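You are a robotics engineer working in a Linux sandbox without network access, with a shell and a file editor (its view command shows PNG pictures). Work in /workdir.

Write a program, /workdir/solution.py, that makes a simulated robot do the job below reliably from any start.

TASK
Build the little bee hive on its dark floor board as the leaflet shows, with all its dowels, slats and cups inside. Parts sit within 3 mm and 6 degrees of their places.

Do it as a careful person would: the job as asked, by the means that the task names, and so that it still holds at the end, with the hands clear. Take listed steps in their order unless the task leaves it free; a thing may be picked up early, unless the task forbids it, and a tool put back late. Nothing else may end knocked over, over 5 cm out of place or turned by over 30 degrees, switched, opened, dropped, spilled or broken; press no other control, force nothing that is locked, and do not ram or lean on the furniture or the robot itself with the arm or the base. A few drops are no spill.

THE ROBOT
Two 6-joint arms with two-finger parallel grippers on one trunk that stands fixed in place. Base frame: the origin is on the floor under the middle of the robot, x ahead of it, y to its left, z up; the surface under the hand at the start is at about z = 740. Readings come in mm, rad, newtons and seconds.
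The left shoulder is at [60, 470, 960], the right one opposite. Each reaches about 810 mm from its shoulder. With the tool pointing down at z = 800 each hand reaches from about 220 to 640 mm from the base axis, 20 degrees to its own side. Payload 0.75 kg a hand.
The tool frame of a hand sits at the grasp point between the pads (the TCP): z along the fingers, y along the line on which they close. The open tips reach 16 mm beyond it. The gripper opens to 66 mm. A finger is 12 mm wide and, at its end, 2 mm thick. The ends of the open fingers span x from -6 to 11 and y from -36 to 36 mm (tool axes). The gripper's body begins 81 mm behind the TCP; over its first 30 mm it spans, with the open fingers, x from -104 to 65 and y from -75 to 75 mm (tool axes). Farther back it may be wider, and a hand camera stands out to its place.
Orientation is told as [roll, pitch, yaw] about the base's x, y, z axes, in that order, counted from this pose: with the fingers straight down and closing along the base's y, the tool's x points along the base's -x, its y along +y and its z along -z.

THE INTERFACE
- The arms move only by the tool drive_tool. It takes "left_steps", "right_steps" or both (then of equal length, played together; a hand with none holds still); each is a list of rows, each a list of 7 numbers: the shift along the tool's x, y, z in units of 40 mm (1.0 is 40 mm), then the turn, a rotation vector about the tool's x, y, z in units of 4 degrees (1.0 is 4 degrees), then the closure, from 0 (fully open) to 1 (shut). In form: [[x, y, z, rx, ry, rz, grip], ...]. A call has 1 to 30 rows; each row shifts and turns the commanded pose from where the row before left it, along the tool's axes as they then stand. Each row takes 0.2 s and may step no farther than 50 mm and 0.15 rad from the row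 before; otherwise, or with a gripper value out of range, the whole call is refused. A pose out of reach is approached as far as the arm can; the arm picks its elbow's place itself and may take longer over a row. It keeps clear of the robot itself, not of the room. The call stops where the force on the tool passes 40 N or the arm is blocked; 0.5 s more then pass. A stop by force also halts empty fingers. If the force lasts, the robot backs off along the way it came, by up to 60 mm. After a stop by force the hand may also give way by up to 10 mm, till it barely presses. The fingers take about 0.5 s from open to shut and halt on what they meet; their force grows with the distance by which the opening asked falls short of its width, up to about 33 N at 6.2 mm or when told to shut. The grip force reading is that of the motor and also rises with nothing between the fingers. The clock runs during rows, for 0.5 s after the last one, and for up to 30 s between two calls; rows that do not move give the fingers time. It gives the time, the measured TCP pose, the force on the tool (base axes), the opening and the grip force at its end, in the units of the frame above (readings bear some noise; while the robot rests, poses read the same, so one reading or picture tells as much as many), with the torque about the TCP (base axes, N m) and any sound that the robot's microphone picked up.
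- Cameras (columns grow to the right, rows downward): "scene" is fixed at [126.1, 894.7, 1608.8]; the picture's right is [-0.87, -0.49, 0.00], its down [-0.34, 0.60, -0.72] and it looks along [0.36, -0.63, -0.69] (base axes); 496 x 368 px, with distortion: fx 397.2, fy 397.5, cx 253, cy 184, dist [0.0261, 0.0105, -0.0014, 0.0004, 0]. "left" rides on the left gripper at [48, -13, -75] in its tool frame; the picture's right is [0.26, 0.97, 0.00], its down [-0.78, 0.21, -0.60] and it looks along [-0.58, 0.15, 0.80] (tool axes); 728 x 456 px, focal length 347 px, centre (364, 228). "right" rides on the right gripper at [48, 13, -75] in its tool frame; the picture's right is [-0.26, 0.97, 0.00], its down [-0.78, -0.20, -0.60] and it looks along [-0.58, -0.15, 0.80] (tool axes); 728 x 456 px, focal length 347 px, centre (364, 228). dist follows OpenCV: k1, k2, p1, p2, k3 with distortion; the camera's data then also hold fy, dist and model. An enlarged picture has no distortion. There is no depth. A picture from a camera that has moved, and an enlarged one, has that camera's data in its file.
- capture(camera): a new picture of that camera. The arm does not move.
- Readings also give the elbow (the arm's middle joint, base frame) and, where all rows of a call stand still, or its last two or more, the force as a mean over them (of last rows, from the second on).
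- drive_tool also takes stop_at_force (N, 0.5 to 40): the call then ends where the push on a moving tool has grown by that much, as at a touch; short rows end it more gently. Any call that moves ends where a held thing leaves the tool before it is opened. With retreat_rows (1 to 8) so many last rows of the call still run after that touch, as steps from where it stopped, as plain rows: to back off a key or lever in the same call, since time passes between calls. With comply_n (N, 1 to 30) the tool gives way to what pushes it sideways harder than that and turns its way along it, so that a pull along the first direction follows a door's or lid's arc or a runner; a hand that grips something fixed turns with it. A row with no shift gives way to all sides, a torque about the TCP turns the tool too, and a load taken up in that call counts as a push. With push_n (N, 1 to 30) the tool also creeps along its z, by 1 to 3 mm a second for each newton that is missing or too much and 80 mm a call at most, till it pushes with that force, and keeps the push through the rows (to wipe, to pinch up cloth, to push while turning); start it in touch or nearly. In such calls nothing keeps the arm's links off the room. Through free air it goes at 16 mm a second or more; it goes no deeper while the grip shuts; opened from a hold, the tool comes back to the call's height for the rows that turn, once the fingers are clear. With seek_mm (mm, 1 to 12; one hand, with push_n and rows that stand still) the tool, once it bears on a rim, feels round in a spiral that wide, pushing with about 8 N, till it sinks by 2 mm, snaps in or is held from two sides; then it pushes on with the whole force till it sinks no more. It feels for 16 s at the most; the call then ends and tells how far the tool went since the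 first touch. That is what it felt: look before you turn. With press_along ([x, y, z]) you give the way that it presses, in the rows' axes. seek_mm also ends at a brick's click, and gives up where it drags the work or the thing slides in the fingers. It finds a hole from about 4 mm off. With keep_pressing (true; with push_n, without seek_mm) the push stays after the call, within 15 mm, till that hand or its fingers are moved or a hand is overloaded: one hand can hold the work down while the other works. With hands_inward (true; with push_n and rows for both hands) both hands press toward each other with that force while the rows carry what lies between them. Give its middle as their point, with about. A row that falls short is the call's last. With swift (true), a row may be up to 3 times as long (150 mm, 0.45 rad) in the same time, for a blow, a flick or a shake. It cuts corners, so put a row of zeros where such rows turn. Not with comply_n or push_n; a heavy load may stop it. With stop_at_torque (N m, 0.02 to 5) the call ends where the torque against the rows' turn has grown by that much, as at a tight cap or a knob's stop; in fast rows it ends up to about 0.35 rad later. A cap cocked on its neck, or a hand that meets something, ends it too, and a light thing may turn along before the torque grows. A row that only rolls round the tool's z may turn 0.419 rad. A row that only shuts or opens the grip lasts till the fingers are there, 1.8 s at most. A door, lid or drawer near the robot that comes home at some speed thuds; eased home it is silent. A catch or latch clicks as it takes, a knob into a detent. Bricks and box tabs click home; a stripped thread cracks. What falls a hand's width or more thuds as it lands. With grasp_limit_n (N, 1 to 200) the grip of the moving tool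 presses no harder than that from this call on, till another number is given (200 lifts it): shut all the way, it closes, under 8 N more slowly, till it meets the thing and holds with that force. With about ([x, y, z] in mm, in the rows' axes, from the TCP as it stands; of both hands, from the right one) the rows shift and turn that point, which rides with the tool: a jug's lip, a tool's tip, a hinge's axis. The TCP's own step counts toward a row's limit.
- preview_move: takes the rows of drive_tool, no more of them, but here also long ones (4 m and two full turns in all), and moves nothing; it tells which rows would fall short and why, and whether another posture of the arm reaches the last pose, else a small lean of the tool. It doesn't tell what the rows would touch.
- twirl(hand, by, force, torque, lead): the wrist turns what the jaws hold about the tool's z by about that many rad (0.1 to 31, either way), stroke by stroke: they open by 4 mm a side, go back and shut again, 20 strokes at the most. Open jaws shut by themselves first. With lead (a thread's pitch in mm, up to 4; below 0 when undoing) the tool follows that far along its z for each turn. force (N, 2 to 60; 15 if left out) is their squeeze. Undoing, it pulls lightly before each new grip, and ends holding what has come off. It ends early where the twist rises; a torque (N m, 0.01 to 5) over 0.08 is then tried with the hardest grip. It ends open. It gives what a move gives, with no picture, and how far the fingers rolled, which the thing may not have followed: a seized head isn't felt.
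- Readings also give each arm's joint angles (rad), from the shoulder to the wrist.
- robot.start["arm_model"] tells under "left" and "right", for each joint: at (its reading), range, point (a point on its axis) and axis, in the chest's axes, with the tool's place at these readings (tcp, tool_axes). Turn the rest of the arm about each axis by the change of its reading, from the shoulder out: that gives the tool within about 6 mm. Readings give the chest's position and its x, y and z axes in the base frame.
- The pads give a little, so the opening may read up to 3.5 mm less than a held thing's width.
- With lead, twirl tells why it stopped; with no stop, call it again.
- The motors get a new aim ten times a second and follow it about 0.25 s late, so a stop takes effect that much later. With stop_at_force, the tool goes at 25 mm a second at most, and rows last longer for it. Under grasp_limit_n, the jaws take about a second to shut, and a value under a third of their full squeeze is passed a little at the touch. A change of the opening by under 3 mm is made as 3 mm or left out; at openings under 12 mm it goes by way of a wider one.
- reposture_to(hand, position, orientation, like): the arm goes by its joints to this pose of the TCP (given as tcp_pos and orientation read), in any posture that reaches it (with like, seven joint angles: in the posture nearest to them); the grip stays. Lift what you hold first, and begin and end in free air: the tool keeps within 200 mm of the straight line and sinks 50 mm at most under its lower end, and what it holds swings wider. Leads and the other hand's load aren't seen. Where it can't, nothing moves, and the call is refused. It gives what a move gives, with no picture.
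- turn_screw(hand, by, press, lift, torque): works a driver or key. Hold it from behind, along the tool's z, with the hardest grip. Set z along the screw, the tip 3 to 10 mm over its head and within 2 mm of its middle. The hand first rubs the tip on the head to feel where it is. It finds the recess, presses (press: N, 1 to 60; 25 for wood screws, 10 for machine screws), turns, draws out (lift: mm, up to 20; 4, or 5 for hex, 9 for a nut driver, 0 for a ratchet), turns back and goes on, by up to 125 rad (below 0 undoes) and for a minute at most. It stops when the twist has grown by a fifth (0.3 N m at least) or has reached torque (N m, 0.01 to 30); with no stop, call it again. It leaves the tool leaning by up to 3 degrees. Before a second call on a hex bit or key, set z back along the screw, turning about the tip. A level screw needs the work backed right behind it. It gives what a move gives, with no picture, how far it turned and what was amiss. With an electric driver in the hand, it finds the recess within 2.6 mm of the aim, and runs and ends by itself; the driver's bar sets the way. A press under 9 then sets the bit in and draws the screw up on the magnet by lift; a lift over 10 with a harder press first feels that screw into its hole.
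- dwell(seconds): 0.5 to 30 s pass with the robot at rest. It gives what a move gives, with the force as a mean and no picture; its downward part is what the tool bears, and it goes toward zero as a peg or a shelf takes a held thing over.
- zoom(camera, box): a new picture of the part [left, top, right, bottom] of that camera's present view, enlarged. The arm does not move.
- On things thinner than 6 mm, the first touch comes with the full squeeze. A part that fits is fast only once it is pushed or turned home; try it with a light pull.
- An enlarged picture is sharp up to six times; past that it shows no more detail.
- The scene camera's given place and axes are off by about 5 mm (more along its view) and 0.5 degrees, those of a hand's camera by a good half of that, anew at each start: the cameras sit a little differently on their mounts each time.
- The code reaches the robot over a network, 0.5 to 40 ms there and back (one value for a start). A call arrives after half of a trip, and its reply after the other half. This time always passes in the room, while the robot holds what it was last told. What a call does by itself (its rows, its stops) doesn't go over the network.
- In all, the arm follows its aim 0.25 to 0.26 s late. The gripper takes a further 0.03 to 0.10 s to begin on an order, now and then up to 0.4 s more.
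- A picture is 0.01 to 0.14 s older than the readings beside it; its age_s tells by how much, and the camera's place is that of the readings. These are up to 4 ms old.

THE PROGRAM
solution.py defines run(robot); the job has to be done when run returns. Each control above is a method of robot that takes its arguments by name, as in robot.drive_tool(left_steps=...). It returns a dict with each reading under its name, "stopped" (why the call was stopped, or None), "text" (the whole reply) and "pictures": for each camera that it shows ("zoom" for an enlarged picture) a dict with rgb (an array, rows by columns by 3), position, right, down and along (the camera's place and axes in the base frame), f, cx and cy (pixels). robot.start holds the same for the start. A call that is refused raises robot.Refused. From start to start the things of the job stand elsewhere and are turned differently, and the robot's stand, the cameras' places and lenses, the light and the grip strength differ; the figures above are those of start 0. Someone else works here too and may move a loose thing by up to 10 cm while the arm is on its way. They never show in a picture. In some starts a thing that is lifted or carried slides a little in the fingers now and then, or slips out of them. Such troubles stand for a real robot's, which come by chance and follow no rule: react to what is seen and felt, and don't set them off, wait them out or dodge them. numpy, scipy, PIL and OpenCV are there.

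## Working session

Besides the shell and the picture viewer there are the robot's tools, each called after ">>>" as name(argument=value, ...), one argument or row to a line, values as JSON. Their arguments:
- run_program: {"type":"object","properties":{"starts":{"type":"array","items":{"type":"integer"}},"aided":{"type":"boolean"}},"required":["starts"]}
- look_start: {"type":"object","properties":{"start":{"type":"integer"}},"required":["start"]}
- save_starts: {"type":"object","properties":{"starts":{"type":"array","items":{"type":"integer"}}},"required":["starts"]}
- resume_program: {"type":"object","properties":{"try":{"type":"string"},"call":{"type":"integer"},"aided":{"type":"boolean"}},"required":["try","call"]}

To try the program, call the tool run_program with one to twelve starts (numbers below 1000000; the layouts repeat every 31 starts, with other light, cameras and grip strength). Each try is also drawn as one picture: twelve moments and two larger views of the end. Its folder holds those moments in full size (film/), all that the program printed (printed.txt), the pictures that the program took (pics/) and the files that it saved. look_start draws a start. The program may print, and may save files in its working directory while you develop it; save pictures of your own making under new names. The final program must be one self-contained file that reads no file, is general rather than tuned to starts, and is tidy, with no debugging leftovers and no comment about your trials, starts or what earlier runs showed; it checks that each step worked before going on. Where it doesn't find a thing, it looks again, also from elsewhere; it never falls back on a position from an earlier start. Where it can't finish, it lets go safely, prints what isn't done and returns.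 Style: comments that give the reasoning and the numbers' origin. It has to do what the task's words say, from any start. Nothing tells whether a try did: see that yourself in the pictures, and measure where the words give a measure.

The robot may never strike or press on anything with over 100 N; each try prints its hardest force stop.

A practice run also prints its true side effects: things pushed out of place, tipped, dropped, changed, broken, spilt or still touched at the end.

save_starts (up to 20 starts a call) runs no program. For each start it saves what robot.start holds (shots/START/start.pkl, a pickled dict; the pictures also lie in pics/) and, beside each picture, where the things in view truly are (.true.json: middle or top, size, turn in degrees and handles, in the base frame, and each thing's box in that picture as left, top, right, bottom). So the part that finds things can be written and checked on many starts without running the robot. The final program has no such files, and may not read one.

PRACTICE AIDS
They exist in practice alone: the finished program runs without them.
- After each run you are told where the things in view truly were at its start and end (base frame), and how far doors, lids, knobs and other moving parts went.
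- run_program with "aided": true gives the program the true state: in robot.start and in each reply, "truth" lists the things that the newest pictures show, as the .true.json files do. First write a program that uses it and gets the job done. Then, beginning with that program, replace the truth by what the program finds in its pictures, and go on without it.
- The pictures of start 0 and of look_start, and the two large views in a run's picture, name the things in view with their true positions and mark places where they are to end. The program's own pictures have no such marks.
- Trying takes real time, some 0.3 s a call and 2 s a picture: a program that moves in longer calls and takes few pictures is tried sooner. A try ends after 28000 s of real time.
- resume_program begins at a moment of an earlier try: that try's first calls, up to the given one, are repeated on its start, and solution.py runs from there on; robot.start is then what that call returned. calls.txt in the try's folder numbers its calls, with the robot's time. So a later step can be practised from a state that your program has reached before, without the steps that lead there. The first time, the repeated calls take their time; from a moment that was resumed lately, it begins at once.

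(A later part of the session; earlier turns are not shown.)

View /workdir/view/b.png

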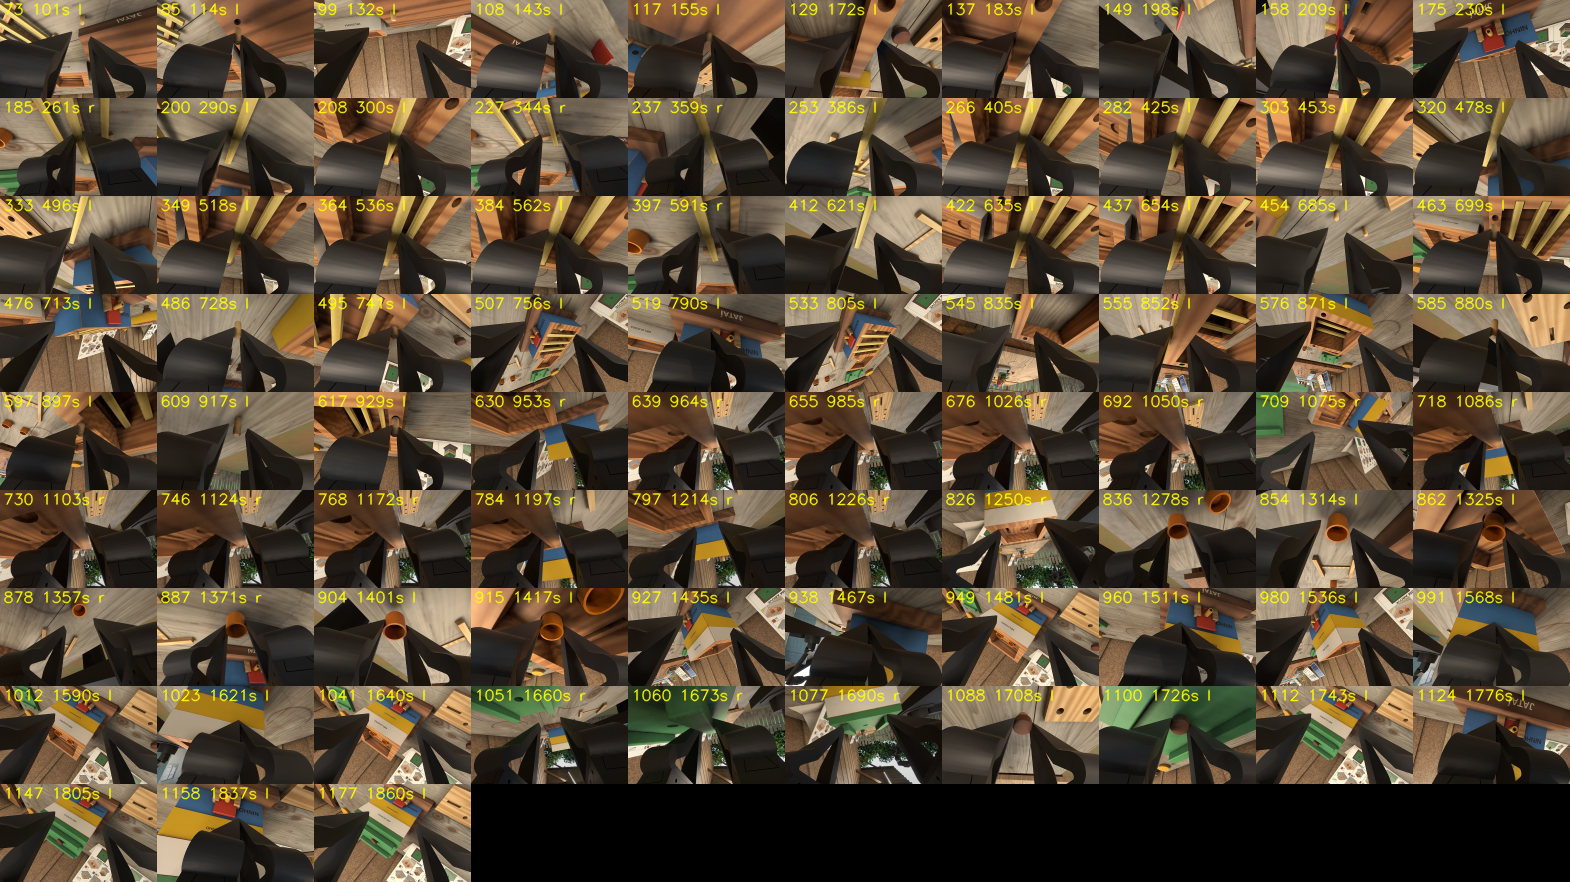

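View /workdir/view/a.png

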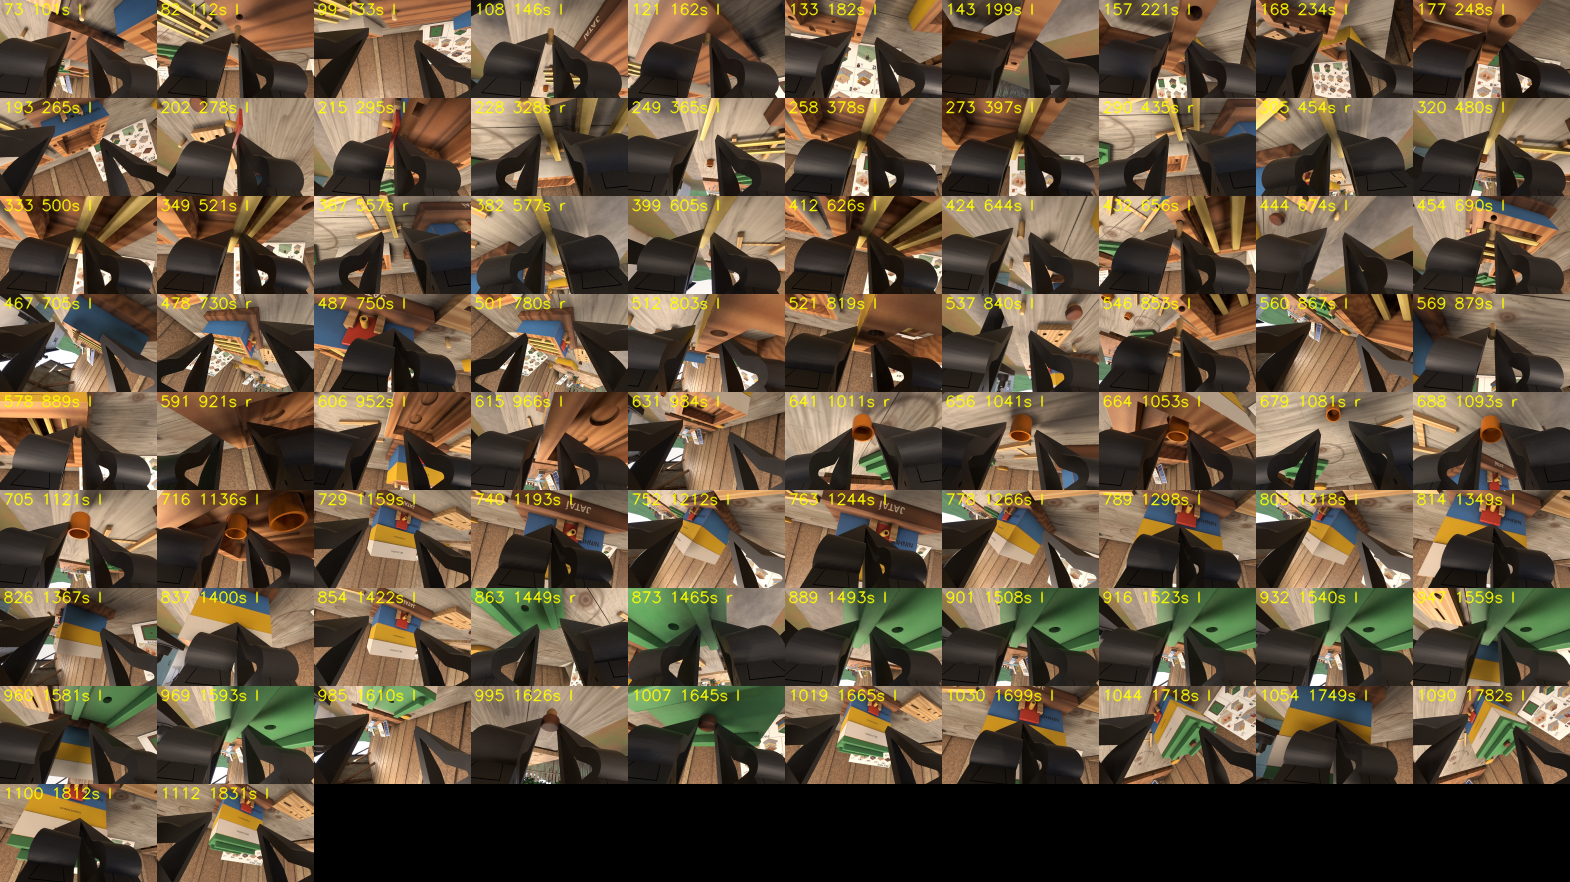

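```bash
cd /workdir; ls; wc -l src/*; ls tools; ls runs 2>/dev/null | tail -5
```

```text
final.py
old
pics
runs
shots
solution.py
src
start0
tools
view
   117 src/a_base.py
    90 src/b_belief.py
   283 src/c_shapes.py
   218 src/d_vision.py
    88 src/e_hunt.py
   338 src/f_arm.py
   194 src/g_bench.py
   304 src/h_plan.py
   318 src/i_skills.py
   401 src/j_job.py
  2351 total
__pycache__
armfit.py
att.py
build.py
cam.py
cup_dev.py
dbg.py
dev.py
drop_dev.py
dry.py
ed.py
final.py
fit.py
fpics.py
hive.py
job_dev.py
kin.py
lagdata.py
lg.sh
meas.py
mont.py
nl.sh
notes.py
nstat.py
pics.py
plan_test.py
plot.py
plot2.py
pshapes.py
replay.py
score.py
selfhit.py
shapefit.py
sq_dev.py
sqlog.py
stock_test.py
sum.sh
survey_test.py
sv.py
tourfit.py
tr.py
truth_dev.py
x_dev.py
042_start317
042_start318
042_start319
042_start320
042_start321
```

```bash
cd /workdir; cat src/a_base.py src/b_belief.py
```

```text
"""Builds the little bee hive in the order of its leaflet.

The arms are soft and their readings are some degrees off, so everything is done by sight.  Every
picture is matched with the edges of the known parts; that corrects one joint estimate of the
arms' errors, the cameras' mounts and the parts' places.  A planner picks the hand and the grasp
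for each part, and hands it on by way of the table where one grasp can't do both ends.

Units are mm, rad and N.  A pose is a 4 x 4 matrix, in the base frame unless said otherwise.
"""
import contextlib
import itertools
import time

import cv2
import numpy as np
from scipy.optimize import linprog
from scipy.spatial import ConvexHull
from scipy.spatial.transform import Rotation

cv2.setNumThreads(1)
inv, norm, rad = np.linalg.inv, np.linalg.norm, np.radians

TABLE = 740.0                       # height of the table, from the task
UP = np.array([0.0, 0.0, 1.0])
GRAVITY = -9.81 * UP
SIDE = {"left": -1, "right": 1}     # the left arm is the mirror image of the right one


class Trouble(Exception):
    """A step didn't work; the text says how."""


class Impasse(Trouble):
    """Trouble that another try won't mend."""


# ---------------------------------------------------------------------------------------------
# Poses.  A twist is six numbers: a shift and a rotation vector.
# ---------------------------------------------------------------------------------------------

def rot(axis, angle):
    """Rotation about the x, y or z axis (0, 1, 2); the angle may be an array."""
    angle = np.asarray(angle, float)
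    i, j = (axis + 1) % 3, (axis + 2) % 3
    R = np.zeros(angle.shape + (3, 3))
    R[..., axis, axis] = 1
    R[..., i, i] = R[..., j, j] = np.cos(angle)
    R[..., j, i] = np.sin(angle)
    R[..., i, j] = -R[..., j, i]
    return R


def pose(R=np.eye(3), p=(0, 0, 0)):
    R, p = np.asarray(R, float), np.asarray(p, float)
    T = np.zeros(np.broadcast_shapes(R.shape[:-2], p.shape[:-1]) + (4, 4))
    T[..., :3, :3], T[..., :3, 3], T[..., 3, 3] = R, p, 1
    return T


def shift(x=0.0, y=0.0, z=0.0):
    return pose(p=np.stack(np.broadcast_arrays(x, y, z), -1))


def turn(axis, angle):
    return pose(rot(axis, angle))


def upright(x, y, z, yaw=0.0):
    return shift(x, y, z) @ turn(2, yaw)


def yaw_of(T):
    return np.arctan2(T[..., 1, 0] - T[..., 0, 1], T[..., 0, 0] + T[..., 1, 1])


def on_table(T):
    return upright(*T[:2, 3], TABLE, yaw_of(T))


def lean_of(T):
    return np.arccos(np.clip(T[..., 2, 2], -1, 1))


def apply(T, points):
    return np.asarray(points, float) @ np.swapaxes(T[..., :3, :3], -1, -2) + (
        T[:3, 3] if T.ndim == 2 else T[..., None, :3, 3])


def twist(x):
    x = np.asarray(x, float)
    return pose(cv2.Rodrigues(x[3:].copy())[0], x[:3])


def between(A, B):
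    """The shift and the rotation vector, in base axes, that take pose A to pose B."""
    return np.r_[B[:3, 3] - A[:3, 3], Rotation.from_matrix(B[:3, :3] @ A[:3, :3].T).as_rotvec()]


def untwist(T):
    return between(np.eye(4), T)


def moved(T, x):
    """T shifted, and turned about its own origin, by the twist x in base axes."""
    return pose(twist(x)[:3, :3] @ T[:3, :3], T[:3, 3] + x[:3])


def adjoint(T):
    """Takes a small twist in the frame T to the same motion in the frame that T is given in."""
    R = T[:3, :3]
    return np.block([[R, np.cross(T[:3, 3], R, axis=0)], [np.zeros((3, 3)), R]])


def spread(shift_mm, turn_deg):
    """Six standard deviations; each argument is one number or one for each of x, y, z."""
    return np.r_[np.broadcast_to(shift_mm, 3), rad(np.broadcast_to(turn_deg, 3))].astype(float)


# ---------------------------------------------------------------------------------------------
# What is known: a tree of frames whose errors share one covariance (a Kalman filter)
# ---------------------------------------------------------------------------------------------

class Belief:
    def __init__(self):
        self.frames, self.P = [], np.zeros((0, 0))

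    def add(self, frame, sigma):
        n = len(self.P)
        self.frames.append(frame)
        self.P = np.pad(self.P, (0, 6))
        self.P[n:, n:] = np.diag(sigma ** 2)
        return slice(n, n + 6)

    def save(self):
        return self.P.copy(), [(frame, frame.parent, frame.local) for frame in self.frames]

    def restore(self, saved):
        self.P, self.frames = saved[0].copy(), [entry[0] for entry in saved[1]]
        for frame, parent, local in saved[1]:
            frame.parent, frame.local = parent, local

    def correct(self, step, gained):
        for frame in self.frames:
            frame.local = frame.stepped(step)
        self.P = self.P - gained
        self.P = (self.P + self.P.T) / 2

    def jacobian(self, frame, reference, about):
        """How the errors move the frame against the reference, as a twist in the frame about."""
        J = frame.jacobian() - (reference.jacobian() if reference else 0)
        return adjoint(inv(about)) @ J

    def loosen(self, frame, sigma, about=None):
        """Allows that the frame has moved by so much (in the frame about, else its own)."""
        L = np.diag(sigma) if about is None else adjoint(inv(frame.T) @ about) * sigma
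        self.P[frame.index, frame.index] += L @ L.T

    def fade(self, frame, keep, sigma):
        """Keeps only a share of what is known of a frame that is sigma off its parent."""
        frame.local = twist(keep * untwist(frame.local))
        self.P[frame.index] *= keep
        self.P[:, frame.index] *= keep
        self.loosen(frame, sigma * np.sqrt(1 - keep ** 2))

    def attach(self, frame, parent):
        """From now on the frame rides with this parent (None: the room)."""
        T = frame.T
        J = self.jacobian(frame, parent, T)
        self.P[frame.index] = J @ self.P
        self.P[:, frame.index] = self.P @ J.T
        frame.parent, frame.local = parent, inv(parent.T) @ T if parent else T

    def put(self, frame, parent, local, sigma):
        """Forgets where the frame was and takes it to be at local on the parent."""
        self.fade(frame, 0, sigma)
        frame.parent, frame.local = parent, local


class Frame:
    """A pose on its parent; its error is a twist in its own axes."""

    def __init__(self, belief, parent, local, sigma):
        self.belief, self.parent, self.local = belief, parent, local
        self.index = belief.add(self, sigma)

    @property
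    def T(self):
        return self.pose()

    def stepped(self, step):
        return self.local if step is None else self.local @ twist(step[self.index])

    def on_parent(self, step):
        return self.stepped(step)

    def pose(self, step=None):
        """The pose, if the errors of all frames were as in step."""
        return self.parent.pose(step) @ self.on_parent(step) if self.parent else self.on_parent(step)

    def own_jacobian(self):
        return adjoint(self.T)

    def jacobian(self):
        J = self.parent.jacobian() if self.parent else np.zeros((6, len(self.belief.P)))
        J[:, self.index] = self.own_jacobian()
        return J
```

```bash
cd /workdir; cat src/c_shapes.py
```

```text
# ---------------------------------------------------------------------------------------------
# The parts.  Each part's frame is as it sits in the finished hive: the origin is under its
# middle, x points to the back, z up.  Sizes were measured in enlarged pictures.
# ---------------------------------------------------------------------------------------------

# Colours as log(red / green), log(blue / green) and log brightness, each less that of the grey
# table: the mean and the spread that they show in pictures.
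PAINTS = dict(
    wood=((0.26, -0.30, 0.0), (0.07, 0.06, 0.35)), dark=((0.28, -0.20, -0.18), (0.06, 0.07, 0.35)),
    pale=((0.12, -0.24, 0.15), (0.06, 0.07, 0.35)), bamboo=((0.0, -0.37, 0.2), (0.08, 0.12, 0.35)),
    blue=((-0.5, 0.47, -0.4), (0.2, 0.17, 0.6)), yellow=((0.15, -1.05, -0.25), (0.1, 0.35, 0.6)),
    white=((-0.02, 0.04, 0.1), (0.06, 0.06, 0.4)), green=((-0.57, -0.34, -0.25), (0.15, 0.15, 0.6)),
    red=((0.9, -0.11, -0.55), (0.22, 0.15, 0.6)), orange=((0.5, -0.9, -0.55), (0.15, 0.33, 0.7)),
    brown=((0.33, -0.11, -0.5), (0.07, 0.07, 0.35)), paper=((-0.02, 0.04, 0.45), (0.06, 0.06, 0.2)))


def grid(x0, x1, y0, y1, z0, z1, pitch):
    """Points that fill a block, a face or a line, at most pitch apart."""
    axes = [np.linspace(a, b, int(np.ceil(abs(b - a) / pitch)) + 1) for a, b in ((x0, x1), (y0, y1), (z0, z1))]
    return np.stack(np.meshgrid(*axes), -1).reshape(-1, 3)


def square(x, y, z, pitch):
    """Points on the level outline of a rectangle that reaches x and y from the middle."""
    return np.vstack([grid(*sides, z, z, pitch) for k in (-1, 1)
                      for sides in ((-x, x, k * y, k * y), (k * x, k * x, -y, y))])


def ring(r, z, count):
    a = np.arange(count) * 2 * np.pi / count
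    return np.c_[r * np.cos(a), r * np.sin(a), z + 0 * a]


class Shape:
    """A part's sharp edges (as points 1 mm apart), its colours and its bulk (blocks and barrels)."""

    def __init__(self):
        self.points, self.tangents = np.zeros((0, 3)), np.zeros((0, 3))
        self.marks = np.zeros(0, bool)      # edges that tell the part's front, or where it ends
        self.small = np.zeros(0, bool)      # holes, notches and the like
        self.blocks, self.barrels = np.zeros((0, 2, 3)), []
        self.pieces = []                    # the corners of each block and barrel
        self.cloud = np.zeros((0, 3))       # points all over the underside, and the top corners
        self.stances = [np.eye(4)]          # the ways in which it can rest on the level 0
        self.skin = []                      # paint, points, their normal or None, weight
        self.clarity = 1.0                  # how much of its edges shows, against the other parts'

    @property
    def big(self):
        return len(self.points) > 800

    @property
    def middle(self):
        return (self.cloud.min(0) + self.cloud.max(0)) / 2

    @property
    def topples(self):
        return len(self.stances) > 1

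    def may_lie(self, axis, *angles):
        """It may also lie turned by these angles (degrees) about its x or y."""
        outline = np.vstack([self.cloud, self.points])
        for T in turn(axis, rad(angles)):
            self.stances.append(shift(*-apply(T, self.middle)[:2], -apply(T, outline)[:, 2].min()) @ T)

    def paint(self, name, points, normal=None, weight=1.0):
        """Points of this colour; with a weight below 0, points beside the part that aren't."""
        self.skin.append((name, points, normal, weight))
        return self

    def add(self, points, tangents, mark):
        self.points = np.vstack([self.points, points])
        self.tangents = np.vstack([self.tangents, np.broadcast_to(tangents, points.shape)])
        self.marks = np.r_[self.marks, np.full(len(points), mark)]
        self.small = np.r_[self.small, np.full(len(points), len(points) < 50)]
        return self

    def line(self, a, b, mark=False):
        a, b = np.array(a, float), np.array(b, float)
        length = norm(b - a)
        along = np.arange(1.0, length - 0.9)            # corners are rounded: leave them out
        return self.add(a + along[:, None] * (b - a) / length, (b - a) / length, mark)

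    def outline(self, corners, mark=False):
        for a, b in zip(corners, corners[1:] + corners[:1]):
            self.line(a, b, mark)
        return self

    def rect(self, x0, x1, y0, y1, z, mark=False):
        return self.outline([(x0, y0, z), (x1, y0, z), (x1, y1, z), (x0, y1, z)], mark)

    def circle(self, centre, r, mark=False, axis=2):
        out = np.roll(ring(1, 0, max(int(2 * np.pi * r), 48)), axis - 2, axis=1)
        return self.add(centre + r * out, np.cross(np.eye(3)[axis], out), mark)

    def wires(self, x0, x1, y0, y1, z0, z1, mark=False):
        for x, y in itertools.product((x0, x1), (y0, y1)):
            self.line((x, y, z0), (x, y, z1), mark)
        return self.rect(x0, x1, y0, y1, z0, mark).rect(x0, x1, y0, y1, z1, mark)

    def bulk(self, x0, x1, y0, y1, z0, z1):
        self.blocks = np.concatenate([self.blocks, [np.sort([(x0, y0, z0), (x1, y1, z1)], 0)]])
        self.pieces.append(grid(x0, x1, y0, y1, z0, z1, 1000))
        self.cloud = np.vstack([self.cloud, grid(x0, x1, y0, y1, z0, z0, 12), self.pieces[-1][1::2]])
        return self

    def block(self, *sides, mark=False):
        return self.bulk(*sides).wires(*sides, mark=mark)

    def barrel(self, r, z0, z1):
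        self.barrels.append((r, z0, z1))
        self.pieces.append(np.vstack([ring(r, z0, 12), ring(r, z1, 12)]))
        self.cloud = np.vstack([self.cloud, ring(r, z0, 8), ring(r, z1, 8)])
        return self

    def edges(self, eye):
        """Points and tangents of all edges, with the outlines of round things as seen from eye."""
        points, tangents = [self.points], [self.tangents]
        for r, z0, z1 in self.barrels:
            z = np.arange(z0 + 0.5, z1, 0.7)
            half = np.arccos(min(r / max(norm(eye[:2]), 1e-6), 1))
            for a in np.arctan2(eye[1], eye[0]) + np.array([-half, half]):
                points.append(np.c_[r * np.cos(a) + 0 * z, r * np.sin(a) + 0 * z, z])
                tangents.append(np.tile(UP, (len(z), 1)))
        extra = (0, sum(map(len, points[1:])))
        return (np.vstack(points), np.vstack(tangents), np.pad(self.marks, extra),
                np.pad(self.small, extra, constant_values=True))

    def hides(self, points, eye, slack=0.35):
        """Which points have this shape between them and the eye (all in the shape's frame)."""
        ray = eye - points
        ray[np.abs(ray) < 1e-9] = 1e-9
        hidden = np.zeros(len(points), bool)
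        if len(self.blocks):
            sides = self.blocks + np.array([slack, -slack])[:, None]
            t = (sides[:, :, None] - points) / ray
            enter, leave = t.min(1).max(-1), t.max(1).min(-1)
            hidden |= (np.maximum(enter, 0) < np.minimum(leave, 1)).any(0)
        for r, z0, z1 in self.barrels:
            t = np.clip((np.array([[z0 + slack], [z1 - slack]]) - points[:, 2]) / ray[:, 2], 0, 1)
            nearest = -(points[:, :2] * ray[:, :2]).sum(1) / (ray[:, :2] ** 2).sum(1)
            nearest = np.clip(nearest, t.min(0), t.max(0))
            hidden |= (t[0] != t[1]) & (norm(points[:, :2] + nearest[:, None] * ray[:, :2], axis=1) < r - slack)
        return hidden


FLOOR_H, NEST_H, BROOD_H, HONEY_H = 30.0, 60.0, 50.0, 45.0
HOLES, HOLE_R = [(-45, 70), (-45, -70)], 5.4        # for the dowels, alike on all three levels
NOTCHES = (36, 0, -36)                              # for the slats, in the nest box
CUP_SEATS, HONEY_FLOOR = [(-12, 27), (-12, -27)], 12.0
LID_PLUG, LID_TOP = 6.0, 22.0


def box_shape(height, colour, notches=()):
    """A frame, 160 mm square, of 20 mm walls."""
    s = Shape().wires(-80, 80, -80, 80, 0, height)
    s.paint("wood", square(73, 73, height, 18)).paint("wood", square(88, 88, height, 22), weight=-0.6)
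    for k in (-1, 1):
        s.bulk(60 * k, 80 * k, -80, 80, 0, height).bulk(-80, 80, 60 * k, 80 * k, 0, height)
        s.paint(colour, grid(80 * k, 80 * k, -66, 66, 12, height - 12, 40), (k, 0, 0), 0.5)
        s.paint(colour, grid(-66, 66, 80 * k, 80 * k, 12, height - 12, 40), (0, k, 0), 0.5)
    wall = [(60, 60)]
    for y in notches:
        wall += [(60, y + 6.5), (70.7, y + 6.5), (70.7, y - 6.5), (60, y - 6.5)]
    wall.append((60, -60))
    return s.outline([(k * x, k * y, height) for k in (1, -1) for x, y in wall])


def make_shapes():
    floor = Shape().block(-110, 95, -100, 100, 0, FLOOR_H)
    nest = box_shape(NEST_H, "blue", NOTCHES).rect(-60, 60, -60, 60, 0).circle((-80, 0, 21.6), 4.5, True, axis=0)
    brood = box_shape(BROOD_H, "yellow").rect(-60, 60, -60, 60, 0)
    for shape, top in ((floor, FLOOR_H), (nest, NEST_H), (brood, BROOD_H)):
        for x, y in HOLES:
            shape.circle((x, y, top), HOLE_R, mark=True)
    honey = box_shape(HONEY_H, "white").bulk(-60, 60, -60, 60, 0, HONEY_FLOOR)
    honey.rect(42.5, 52, -45, 45, HONEY_FLOOR, mark=True)
    for x, y in CUP_SEATS:
        honey.circle((x, y, HONEY_FLOOR), 15, mark=True)
    lid = Shape().block(-80, 80, -80, 80, LID_PLUG, LID_TOP).bulk(-60, 60, -60, 60, 0, LID_PLUG)
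    lid.circle((0, 0, LID_TOP), 7.5)
    tray = Shape().block(-40, 40, -90, 90, 0, 18).rect(-2.7, 2.7, -74.5, -34.5, 18, mark=True)
    rest = Shape()
    for k in (-1, 1):
        nest.block(-90, -86, k * 13.7, k * 26.3, 0, 30, mark=True).bulk(-86, -80, k * 20.5, k * 26.3, 0, 30)
        lid.block(k * 41.5, k * 58.5, -69.5, 69.5, LID_TOP, 39, mark=True)
        rest.block(k * 40, k * 50, -60, 60, 0, 12)
        for y in (-0.5, 35, 70.5):
            tray.circle((k * 20, y, 18), HOLE_R, mark=True)
    plate = Shape().block(-2.5, 2.5, -20, 20, 0, 50).bulk(-17.5, -2.5, -4, 4, 14, 22)
    plate.circle((-17.5, 0, 18), 5, mark=True, axis=0).circle((-2.5, 0, 18), 5, mark=True, axis=0)
    dowel = Shape().barrel(5, 3, 27).circle((0, 0, 30), 3.3).circle((0, 0, 0), 3.3)
    cup = Shape().barrel(14, 0, 26).circle((0, 0, 0), 14).circle((0, 0, 26), 14).circle((0, 0, 26), 12)
    bung = Shape().barrel(7, 0, 14).barrel(12, 15, 26).circle((0, 0, 0), 7)
    bung.circle((0, 0, 15), 11.8).circle((0, 0, 27), 11.3)
    dowel.may_lie(1, 90)
    cup.may_lie(1, 90, 180)
    bung.may_lie(1, 90, 72, 180)            # the odd angles: propped on the bung's stem or the plate's tube
    plate.may_lie(1, 90, -41, -119)
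    plate.may_lie(0, 90, -90)
    lid.clarity = bung.clarity = 0.85       # both are dark, with rounded edges
    slat = Shape().block(-70, 70, -6, 6, 0, 8)
    slat.marks, rest.marks = np.abs(slat.points[:, 0]) == 70, np.abs(rest.points[:, 1]) == 60
    leaflet = Shape().outline([(0, -212.5, 0), (0, 212.5, 0), (142, 212.5, 265), (142, -212.5, 265)])
    for x in range(0, 142, 8):
        leaflet.bulk(x, 200, -212, 212, x * 1.87, (x + 8) * 1.87)
    for colour, sides in (("green", (14, 32, -160, -122)), ("paper", (3, 3, -205, 205)),
                          ("paper", (136, 136, -205, 40)), ("paper", (10, 130, 208, 208))):
        leaflet.paint(colour, grid(*sides, 0, 0, 14) @ [[1, 0, 1.87], [0, 1, 0], [0, 0, 0]], (-0.88, 0, 0.47))
    for shape, colour, inside, beside in (
            (floor, "dark", grid(-102, 87, -92, 92, 30, 30, 32), square(112, 110, 15, 28) - [7.5, 0, 0]),
            (lid, "green", grid(-72, 72, -72, 72, 22, 22, 25), square(92, 92, 14, 24)),
            (tray, "pale", grid(-33, 33, -83, 83, 18, 18, 24), square(50, 100, 9, 20)),
            (slat, "bamboo", grid(-65, 65, 0, 0, 7, 7, 10), square(80, 15, 4, 20)),
            (plate, "red", grid(0, 0, -15, 15, 6, 44, 10), square(0, 27, 25, 54)),
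            (cup, "orange", np.vstack([ring(10, 10, 6), ring(10, 22, 6)]), ring(28, 13, 8)),
            (bung, "brown", np.vstack([ring(7, 18, 6), ring(7, 26, 6)]), ring(22, 20, 8)),
            (dowel, "pale", grid(0, 0, 0, 0, 5, 27, 4), ring(12, 20, 8))):
        shape.paint(colour, inside).paint(colour, beside, weight=-0.7)
    return dict(floor=floor, nest=nest, brood=brood, honey=honey, lid=lid, plate=plate, dowel=dowel, cup=cup,
                bung=bung, slat=slat, tray=tray, rest=rest, leaflet=leaflet)


SHAPES = make_shapes()


class Part(Frame):
    def __init__(self, belief, kind, parent, local, sigma):
        super().__init__(belief, parent, local, sigma)
        self.kind, self.shape = kind, SHAPES.get(kind)
        self.built = kind == "floor"    # belongs to the hive
        self.lost = False               # isn't where it is believed to be

    @property
    def toppled(self):
        return self.shape.topples and lean_of(self.T) > 0.4

    @property
    def centre(self):
        """A frame in its middle, with the base's axes."""
        return pose(p=apply(self.T, self.shape.middle))


def pieces_of(parts):
    return [apply(T, piece) for part in parts for T in [part.T] for piece in part.shape.pieces]


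class Relief:
    """How high things stand, as a map with a pixel to the mm.  The hand always comes from above,
    so where it clears this map it also clears all on its way down."""

    CORNER, SIZE = np.array([0, -900]), np.array([1150, 1950])
    STAND = grid(0, 186, -900, 1050, TABLE, 843, 2000)      # the robot's own, as preview_move tells of it

    def __init__(self, pieces):
        self.pieces, self.maps = sorted([self.STAND, *pieces], key=lambda piece: piece[:, 2].max()), {}

    def height(self, points, margin=0):
        """The highest top within margin mm of each point."""
        if margin not in self.maps:
            image = self.maps[margin] = np.full(self.SIZE[::-1], TABLE, np.float32)
            for piece in self.pieces:
                hull = cv2.convexHull(np.round(piece[:, :2] - self.CORNER).astype(np.int32))
                cv2.fillConvexPoly(image, hull, piece[:, 2].max())
                cv2.polylines(image, [hull], True, piece[:, 2].max(), max(2 * margin, 1))
        ij = np.clip(points[..., :2] - self.CORNER + 0.5, 0, self.SIZE - 1).astype(np.int32)
        return self.maps[margin][ij[..., 1], ij[..., 0]]

    def headroom(self, T, cloud, margin):
        """For each pose, how far the cloud is above all that lies within margin mm of it."""
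        room = [(points[..., 2] - self.height(points, margin)).min(-1)
                for k in range(0, len(T), 500) for points in [apply(T[k:k + 500], cloud)]]
        return np.concatenate(room or [[]])

    def settle(self, T, shape):
        """Where a part comes to rest if it falls at T: on the plane that holds its middle lowest."""
        heights = self.height(apply(on_table(T), shape.cloud), 1) - shape.cloud[:, 2]
        plane = np.c_[np.ones(len(heights)), shape.cloud[:, :2]]
        z, dx, dy = linprog([1, 0, 0], -plane, -heights, bounds=[(TABLE, None), (-0.5, 0.5), (-0.5, 0.5)]).x
        return upright(*T[:2, 3], z, yaw_of(T)) @ twist([0, 0, 0, np.arctan(dy), -np.arctan(dx), 0])
```

```bash
cd /workdir; cat src/d_vision.py src/e_hunt.py
```

```text
# ---------------------------------------------------------------------------------------------
# Seeing: the edges of the parts' shapes are fitted to the edges in pictures
# ---------------------------------------------------------------------------------------------

class View:
    """A picture without distortion.  Points are given in its camera's axes: right, down, along."""

    def __init__(self, picture, arm):
        self.rgb, self.f, self.arm, self.camera, self.q = picture["rgb"], picture["f"], arm, arm.camera, arm.q
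        self.centre = np.array([picture["cx"], picture["cy"]]) - 0.5
        self.size = np.array(self.rgb.shape[1::-1])
        self.smooth = cv2.GaussianBlur(self.rgb.astype(np.float32), (0, 0), 0.8)
        self.robot = np.zeros(self.rgb.shape[:2], np.uint8)     # where the robot is in the way

    @property
    def T(self):
        """Where the camera was."""
        return self.arm.tool_at(self.q) @ self.camera.local

    def project(self, points):
        depth = np.maximum(points[..., 2], 1e-3)
        return points[..., :2] * (self.f / depth)[..., None] + self.centre, depth

    def onto(self, uv, z):
        """Where the rays through pixels meet the level z, in the base frame."""
        T, xy = self.T, (np.asarray(uv, float) - self.centre) / self.f
        ray = np.concatenate([xy, np.ones(xy.shape[:-1] + (1,))], -1) @ T[:3, :3].T
        return T[:3, 3] + ray * ((z - T[2, 3]) / np.minimum(ray[..., 2], -1e-3))[..., None]

    def free(self, uv, border=3):
        """Which pixels lie in the picture and not behind the robot."""
        inside = ((uv > border) & (uv < self.size - 1 - border)).all(-1)
        ij = np.clip(uv, 0, self.size - 1).astype(int)
        return inside & (self.robot[ij[..., 1], ij[..., 0]] == 0)

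    def colours(self, uv):
        flat = uv.reshape(-1, uv.shape[-2], 2).astype(np.float32)
        found = cv2.remap(self.smooth, flat, None, cv2.INTER_LINEAR, borderMode=cv2.BORDER_REPLICATE)
        return found.reshape(uv.shape[:-1] + (3,))

    def paint_robot(self, points, margin):
        """Marks the convex hull of these points, grown by so many pixels, as robot."""
        uv, depth = self.project(points)
        uv = uv[depth > 5]
        if len(uv) > 2:
            hull = cv2.convexHull(np.clip(uv, -2e4, 2e4).astype(np.int32))
            cv2.fillConvexPoly(self.robot, hull, 1)
            cv2.polylines(self.robot, [hull], True, 1, int(np.clip(2 * margin, 1, 200)))


def contrast(a, b):
    """How much two colours differ, and how bright they are.  A change of hue counts more than one
    of brightness alone, which wood grain and shadows make too."""
    mean = (a + b) / 2 + 20
    step = b - a
    size2 = (mean * mean).sum(-1)
    bright2 = (step * mean).sum(-1) ** 2 / size2
    return np.sqrt(bright2 + 6 * np.maximum((step * step).sum(-1) - bright2, 0)), np.sqrt(size2)


class Edges:
    """The points of a part's edges that a view should show, some pixels apart.

    poses tells where this part and those that may hide it are, in the camera's axes.
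    """

    def __init__(self, view, part, poses, step):
        self.view, self.part, T = view, part, poses[part]
        local, tangent, marks, small = part.shape.edges(inv(T)[:3, 3])
        points, tangent = apply(T, local), tangent @ T[:3, :3].T
        uv, depth = view.project(points)
        way = view.project(points + 0.1 * tangent)[0] - uv
        length = norm(way, axis=1) + 1e-9
        # Small features are sampled twice as closely as long edges.
        run = np.cumsum(np.minimum(10 * length * np.where(small, 2, 1) / step, 1))
        keep = (np.diff(np.floor(run), prepend=0) > 0) & view.free(uv) & (depth > 20)
        keep = np.flatnonzero(keep & (length > 0.015 * view.f / depth))     # not seen end on
        for other, T in poses.items():
            if len(keep):
                back = inv(T)
                keep = keep[~other.shape.hides(apply(back, points[keep]), back[:3, 3])]
        self.local, self.uv, self.marks = local[keep], uv[keep], marks[keep]
        self.way = way[keep] / length[keep, None]
        self.normal = self.way[:, ::-1] * [1, -1]
        self.noise = np.hypot(0.6, 0.15 * view.f / depth[keep])     # blur, and 0.15 mm of rounding

    def search(self, reach):
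        """Finds the four clearest steps of colour within reach pixels across each point."""
        offsets = np.arange(-reach - 4, reach + 5, dtype=float)
        across = self.uv[:, None] + offsets[:, None] * self.normal[:, None]
        profile = sum(self.view.colours(across + k * self.way[:, None]) for k in (-1.5, 0, 1.5)) / 3
        step, level = contrast(profile[:, :-2], profile[:, 2:])
        # A true edge is a sharp peak; grain and shadows are broad slopes.
        sharp = (step[:, 3:-3] - 0.7 * np.minimum(step[:, :-6], step[:, 6:])) / level[:, 3:-3]
        left, mid, right = step[:, 2:-4], step[:, 3:-3], step[:, 4:-2]
        peak = (mid >= left) & (mid > right) & self.view.free(across[:, 4:-4], 1)
        fine = offsets[4:-4] + 0.5 * (right - left) / np.maximum(2 * mid - left - right, 1e-6)
        self.strength = sharp ** 2 / (sharp ** 2 + 0.05 ** 2) * (sharp > 0)
        clear = np.where(peak, self.strength + 0.3 * np.minimum(sharp, 1), 0)
        best = np.argsort(-clear, axis=1)[:, :4]
        self.clear = np.take_along_axis(clear, best, 1)
        self.found = np.where(self.clear > 0, np.take_along_axis(fine, best, 1), 0)

    def offset(self, T):
        """How far across its edge each point has moved if the part stands at T."""
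        return ((self.view.project(apply(T, self.local))[0] - self.uv) * self.normal).sum(-1)

    def slope(self, T):
        """The change of the offsets for a twist of the part in its own axes."""
        uv, depth = self.view.project(apply(T, self.local))
        along = -((uv - self.view.centre) * self.normal).sum(1)
        per_mm = np.c_[self.normal * self.view.f, along] / depth[:, None] @ T[:3, :3]
        return np.c_[per_mm, np.cross(self.local, per_mm)]

    def hits(self):
        """For each point, from 0 to 1, how clearly an edge lies right there."""
        near = np.exp(-0.5 * (self.found / (1.6 * self.noise[:, None])) ** 2)
        return (np.minimum(self.clear, 1) * near).max(1)


class Fit:
    """Finds the errors of the belief that put the parts' edges on those in a view.

    It works on z, the parts' twists against the camera in units of their joint uncertainty.
    The parts in others only hide things.  The belief changes only with accept().
    """

    SHAPE_DOUBT = spread(0.15, 0.1)     # what no picture gets beyond, however many edges it shows

    def __init__(self, view, parts, others=(), guesses=3000):
        self.view, self.parts, self.belief = view, list(parts), view.camera.belief
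        self.others = [p for p in others if p not in self.parts]
        view.arm.suppose(view.q)
        A = np.vstack([self.belief.jacobian(p, view.camera, p.T) for p in self.parts])
        own = np.diag(np.tile(self.SHAPE_DOUBT ** 2, len(self.parts)))
        self.L = np.linalg.cholesky(A @ self.belief.P @ A.T + own)
        self.G, self.own = self.belief.P @ A.T @ inv(self.L).T, own @ inv(self.L).T
        self.z, self.H = np.zeros(len(A)), np.eye(len(A))
        self.look(14)
        if self.edges:
            wide = guesses and max(map(self.doubt, self.edges)) > 2.5
            if wide:
                self.guess(guesses)
            self.refine(0.4 if wide else 1.0)
            self.refine(0.15)
            self.look(6)
        for e in self.edges:
            e.search(3)

    def poses(self, others=()):
        step = self.G @ self.z
        back = inv(self.view.camera.pose(step))
        poses = {p: back @ p.pose(step) for p in [*self.parts, *others]}
        for p, x in zip(self.parts, (self.own @ self.z).reshape(-1, 6)):
            poses[p] = poses[p] @ twist(x)
        return poses

    def look(self, step):
        self.seen = self.poses(self.others)
        self.edges = [e for e in (Edges(self.view, p, self.seen, step) for p in self.parts) if len(e.uv)]

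    def jacobian(self, e, T):
        k = 6 * self.parts.index(e.part)
        return e.slope(T) @ self.L[k:k + 6]

    def doubt(self, e):
        """How many pixels the edges may be off before the fit."""
        return np.percentile(norm(self.jacobian(e, self.seen[e.part]), axis=1), 80)

    def refine(self, scale):
        self.look(6)
        widths = [np.clip(scale * self.doubt(e), 1.5, 12) for e in self.edges]
        for e, width in zip(self.edges, widths):
            e.search(int(2.5 * width + 1))
        for cooling in (1, 1, 0.7, 0.5, 0.35, 0.2, 0.1, 0):
            self.H, g, poses = np.eye(len(self.z)), -self.z, self.poses()
            for e, width in zip(self.edges, widths):
                miss = e.found - e.offset(poses[e.part])[:, None]
                trust = e.clear * np.exp(-0.5 * (miss / np.hypot(cooling * width, 1.3 * e.noise)[:, None]) ** 2)
                trust /= trust.sum(1, keepdims=True) + 0.25
                J = self.jacobian(e, poses[e.part])
                worth = 0.25 / e.noise ** 2         # neighbouring points err alike: four count as one
                self.H += J.T @ (J * (worth * trust.sum(1))[:, None])
                g = g + J.T @ (worth * (trust * miss).sum(1))
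            self.z = self.z + np.linalg.solve(self.H, g)

    def guess(self, count):
        """Starts from the best of many random poses, since edges may be mistaken for others."""
        reach = int(np.clip(3 * max(map(self.doubt, self.edges)), 6, 90))
        J = np.vstack([self.jacobian(e, self.seen[e.part]) for e in self.edges]).astype(np.float32)
        for e in self.edges:
            e.search(reach)
        strength = np.vstack([e.strength for e in self.edges]).astype(np.float32)
        rng, rows = np.random.default_rng(0), np.arange(len(J))
        z = rng.normal(0, 1.2, (count, len(self.z)))
        shown = np.linalg.svd(J, full_matrices=False)
        shown = shown[2][shown[1] > 0.5 * np.sqrt(len(J))]      # the ways that move edges by 0.5 px
        for blur, jitter in ((reach / 12, 0.4), (reach / 20, 0.2), (reach / 40, 0.08), (0, 0)):
            blur, z = max(blur, 0.8), z @ shown.T @ shown
            soft = cv2.GaussianBlur(cv2.dilate(strength, np.ones((1, 1 + 2 * int(blur / 2)))), (0, 1), blur)
            soft -= soft.mean(1, keepdims=True)
            column = np.clip(z.astype(np.float32) @ J.T + reach + 0.5, 0, 2 * reach).astype(int)
            score = soft[rows, column].sum(1) - 0.0013 * len(J) * (z ** 2).sum(1)
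            best = z[np.argsort(-score)[:count // 40]]
            z = np.repeat(best, 20, axis=0)
            z = np.vstack([best, z + rng.normal(0, jitter, z.shape)])
        self.z = best[0]

    def quality(self, part=None, marks=False):
        """The share of expected edge points that were found, and how many were expected."""
        hits = [e.hits()[e.marks | (not marks)] / e.part.shape.clarity for e in self.edges if part in (None, e.part)]
        hits = np.concatenate(hits or [[]])
        return hits.sum() / max(len(hits), 1), len(hits)

    def accept(self):
        self.belief.correct(self.G @ self.z, self.G @ (np.eye(len(self.z)) - inv(self.H)) @ self.G.T)


# ---------------------------------------------------------------------------------------------
# Finding: colours tell roughly where a part is, and its edges must then bear that out
# ---------------------------------------------------------------------------------------------

def tint(rgb):
    red, green, blue = np.moveaxis(np.log(rgb + 3), -1, 0)
    return np.stack([red - green, blue - green, (red + green + blue) / 3], -1)


class Palette:
    """Tells how much places in a view look like a paint.  The known parts hide what is behind them."""

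    def __init__(self, view, known, rng):
        self.view, self.back = view, inv(view.T)
        self.tops = np.zeros(view.robot.shape, np.uint16)       # the top of the known part in each pixel
        for piece in sorted(pieces_of(known), key=lambda piece: piece[:, 2].max()):
            uv, depth = view.project(apply(self.back, piece))
            if depth.min() > 20:
                cv2.fillConvexPoly(self.tops, cv2.convexHull(np.round(uv).astype(np.int32)), piece[:, 2].max() + 0.5)
        self.pixels = rng.uniform(0, view.size - 1, (20000, 2))
        self.pixels = self.pixels[view.free(self.pixels)]
        # The table is the commonest warm grey; measuring against it takes out the camera's cast.
        tints, self.table = tint(self.at(view.smooth, self.pixels)), np.array([0.13, -0.18, 0])
        for width in (0.12, 0.06, 0.04):
            grey = norm((tints - self.table)[:, :2], axis=1) < width
            if grey.sum() > 50:
                self.table = np.r_[np.median(tints[grey, :2], 0), np.percentile(tints[grey, 2], 65)]

    def at(self, image, uv):
        ij = np.clip(uv + 0.5, 0, self.view.size - 1).astype(int)
        return image[ij[..., 1], ij[..., 0]]

    def likeness(self, paint, uv):
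        mean, width = PAINTS[paint]
        rgb = self.at(self.view.smooth, uv)
        width = width * (1 + 1.5 * (rgb[:, [0, 2, 2]] > 250))       # a clipped colour tells less
        miss2 = (((tint(rgb) - self.table - mean) / width) ** 2).sum(-1)
        return 1 / (1 + (miss2 / 5) ** 2)

    def guesses(self, shape, stances, allowed, count, rng):
        """The best of many poses that put a point of the part's main colour on a pixel of it."""
        paint, points = shape.skin[0][:2]
        uv = self.pixels[self.likeness(paint, self.pixels) > 0.5]
        uv = rng.permutation(np.repeat(uv, 12, axis=0))[:2500]
        T = turn(2, rng.uniform(0, 2 * np.pi, len(uv))) @ rng.choice(stances, len(uv))
        point = apply(T, rng.choice(points, len(uv))[:, None])[:, 0]
        T[:, :2, 3] += (self.view.onto(uv, point[:, 2]) - point)[:, :2]
        T = T[allowed(T)]
        return T[np.argsort(-self.score(shape, T))[:count]]

    def score(self, shape, T):
        """Up to about 1 for poses at which the colours fit, and 0 for those out of view."""
        C, total = self.back @ T, 0
        for paint, local, normal, weight in shape.skin:
            points, height = apply(C, local), T[:, 2, :3] @ local.T + T[:, 2, 3:]
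            uv, depth = self.view.project(points)
            shown = self.view.free(uv) & (depth > 50) & (depth < 900) & (height > self.at(self.tops, uv))
            if normal:
                shown &= (points * (C[:, None, :3, :3] @ normal)).sum(-1) < -0.15 * depth
            like = np.zeros(shown.shape)
            like[shown] = self.likeness(paint, uv[shown]) - (0.3 if weight > 0 else 0)
            total = total + weight / 0.7 * like.mean(1)
        return total


def candidates(shape, stances, palettes, allowed, count, rng):
    """Up to count poses, apart from one another, at which the colours fit best, with their scores."""
    def score(T):
        return np.where(allowed(T), sum(p.score(shape, T) for p in palettes), -1)

    T = np.concatenate([p.guesses(shape, stances, allowed, 100 + 400 // len(palettes), rng) for p in palettes])
    size = np.ptp(np.vstack(shape.pieces)[:, :2], axis=0)
    scores, found = score(T), []
    while len(found) < count and len(T) and scores.max() > 0.15:
        best = T[np.argmax(scores)]
        for step in (1, 0.6, 0.3, 0.15):
            x, y, yaw = step * rng.normal(0, 1, (3, 40)) * np.r_[0.06 * size + 2.5, 0.12][:, None]
            level = upright(*apply(best, shape.middle), yaw_of(best))
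            near = level @ upright(x, y, 0, yaw) @ inv(level) @ best
            near[0] = best
            tried = score(near)
            best = near[np.argmax(tried)]
        found.append((tried.max(), best))
        keep = (np.abs(apply(inv(level) @ T, [shape.middle])[:, 0, :2]) > 0.3 * size + 12).any(1)
        keep[np.argmax(scores)] = False
        T, scores = T[keep], scores[keep]
    return sorted(found, key=lambda entry: -entry[0])
```

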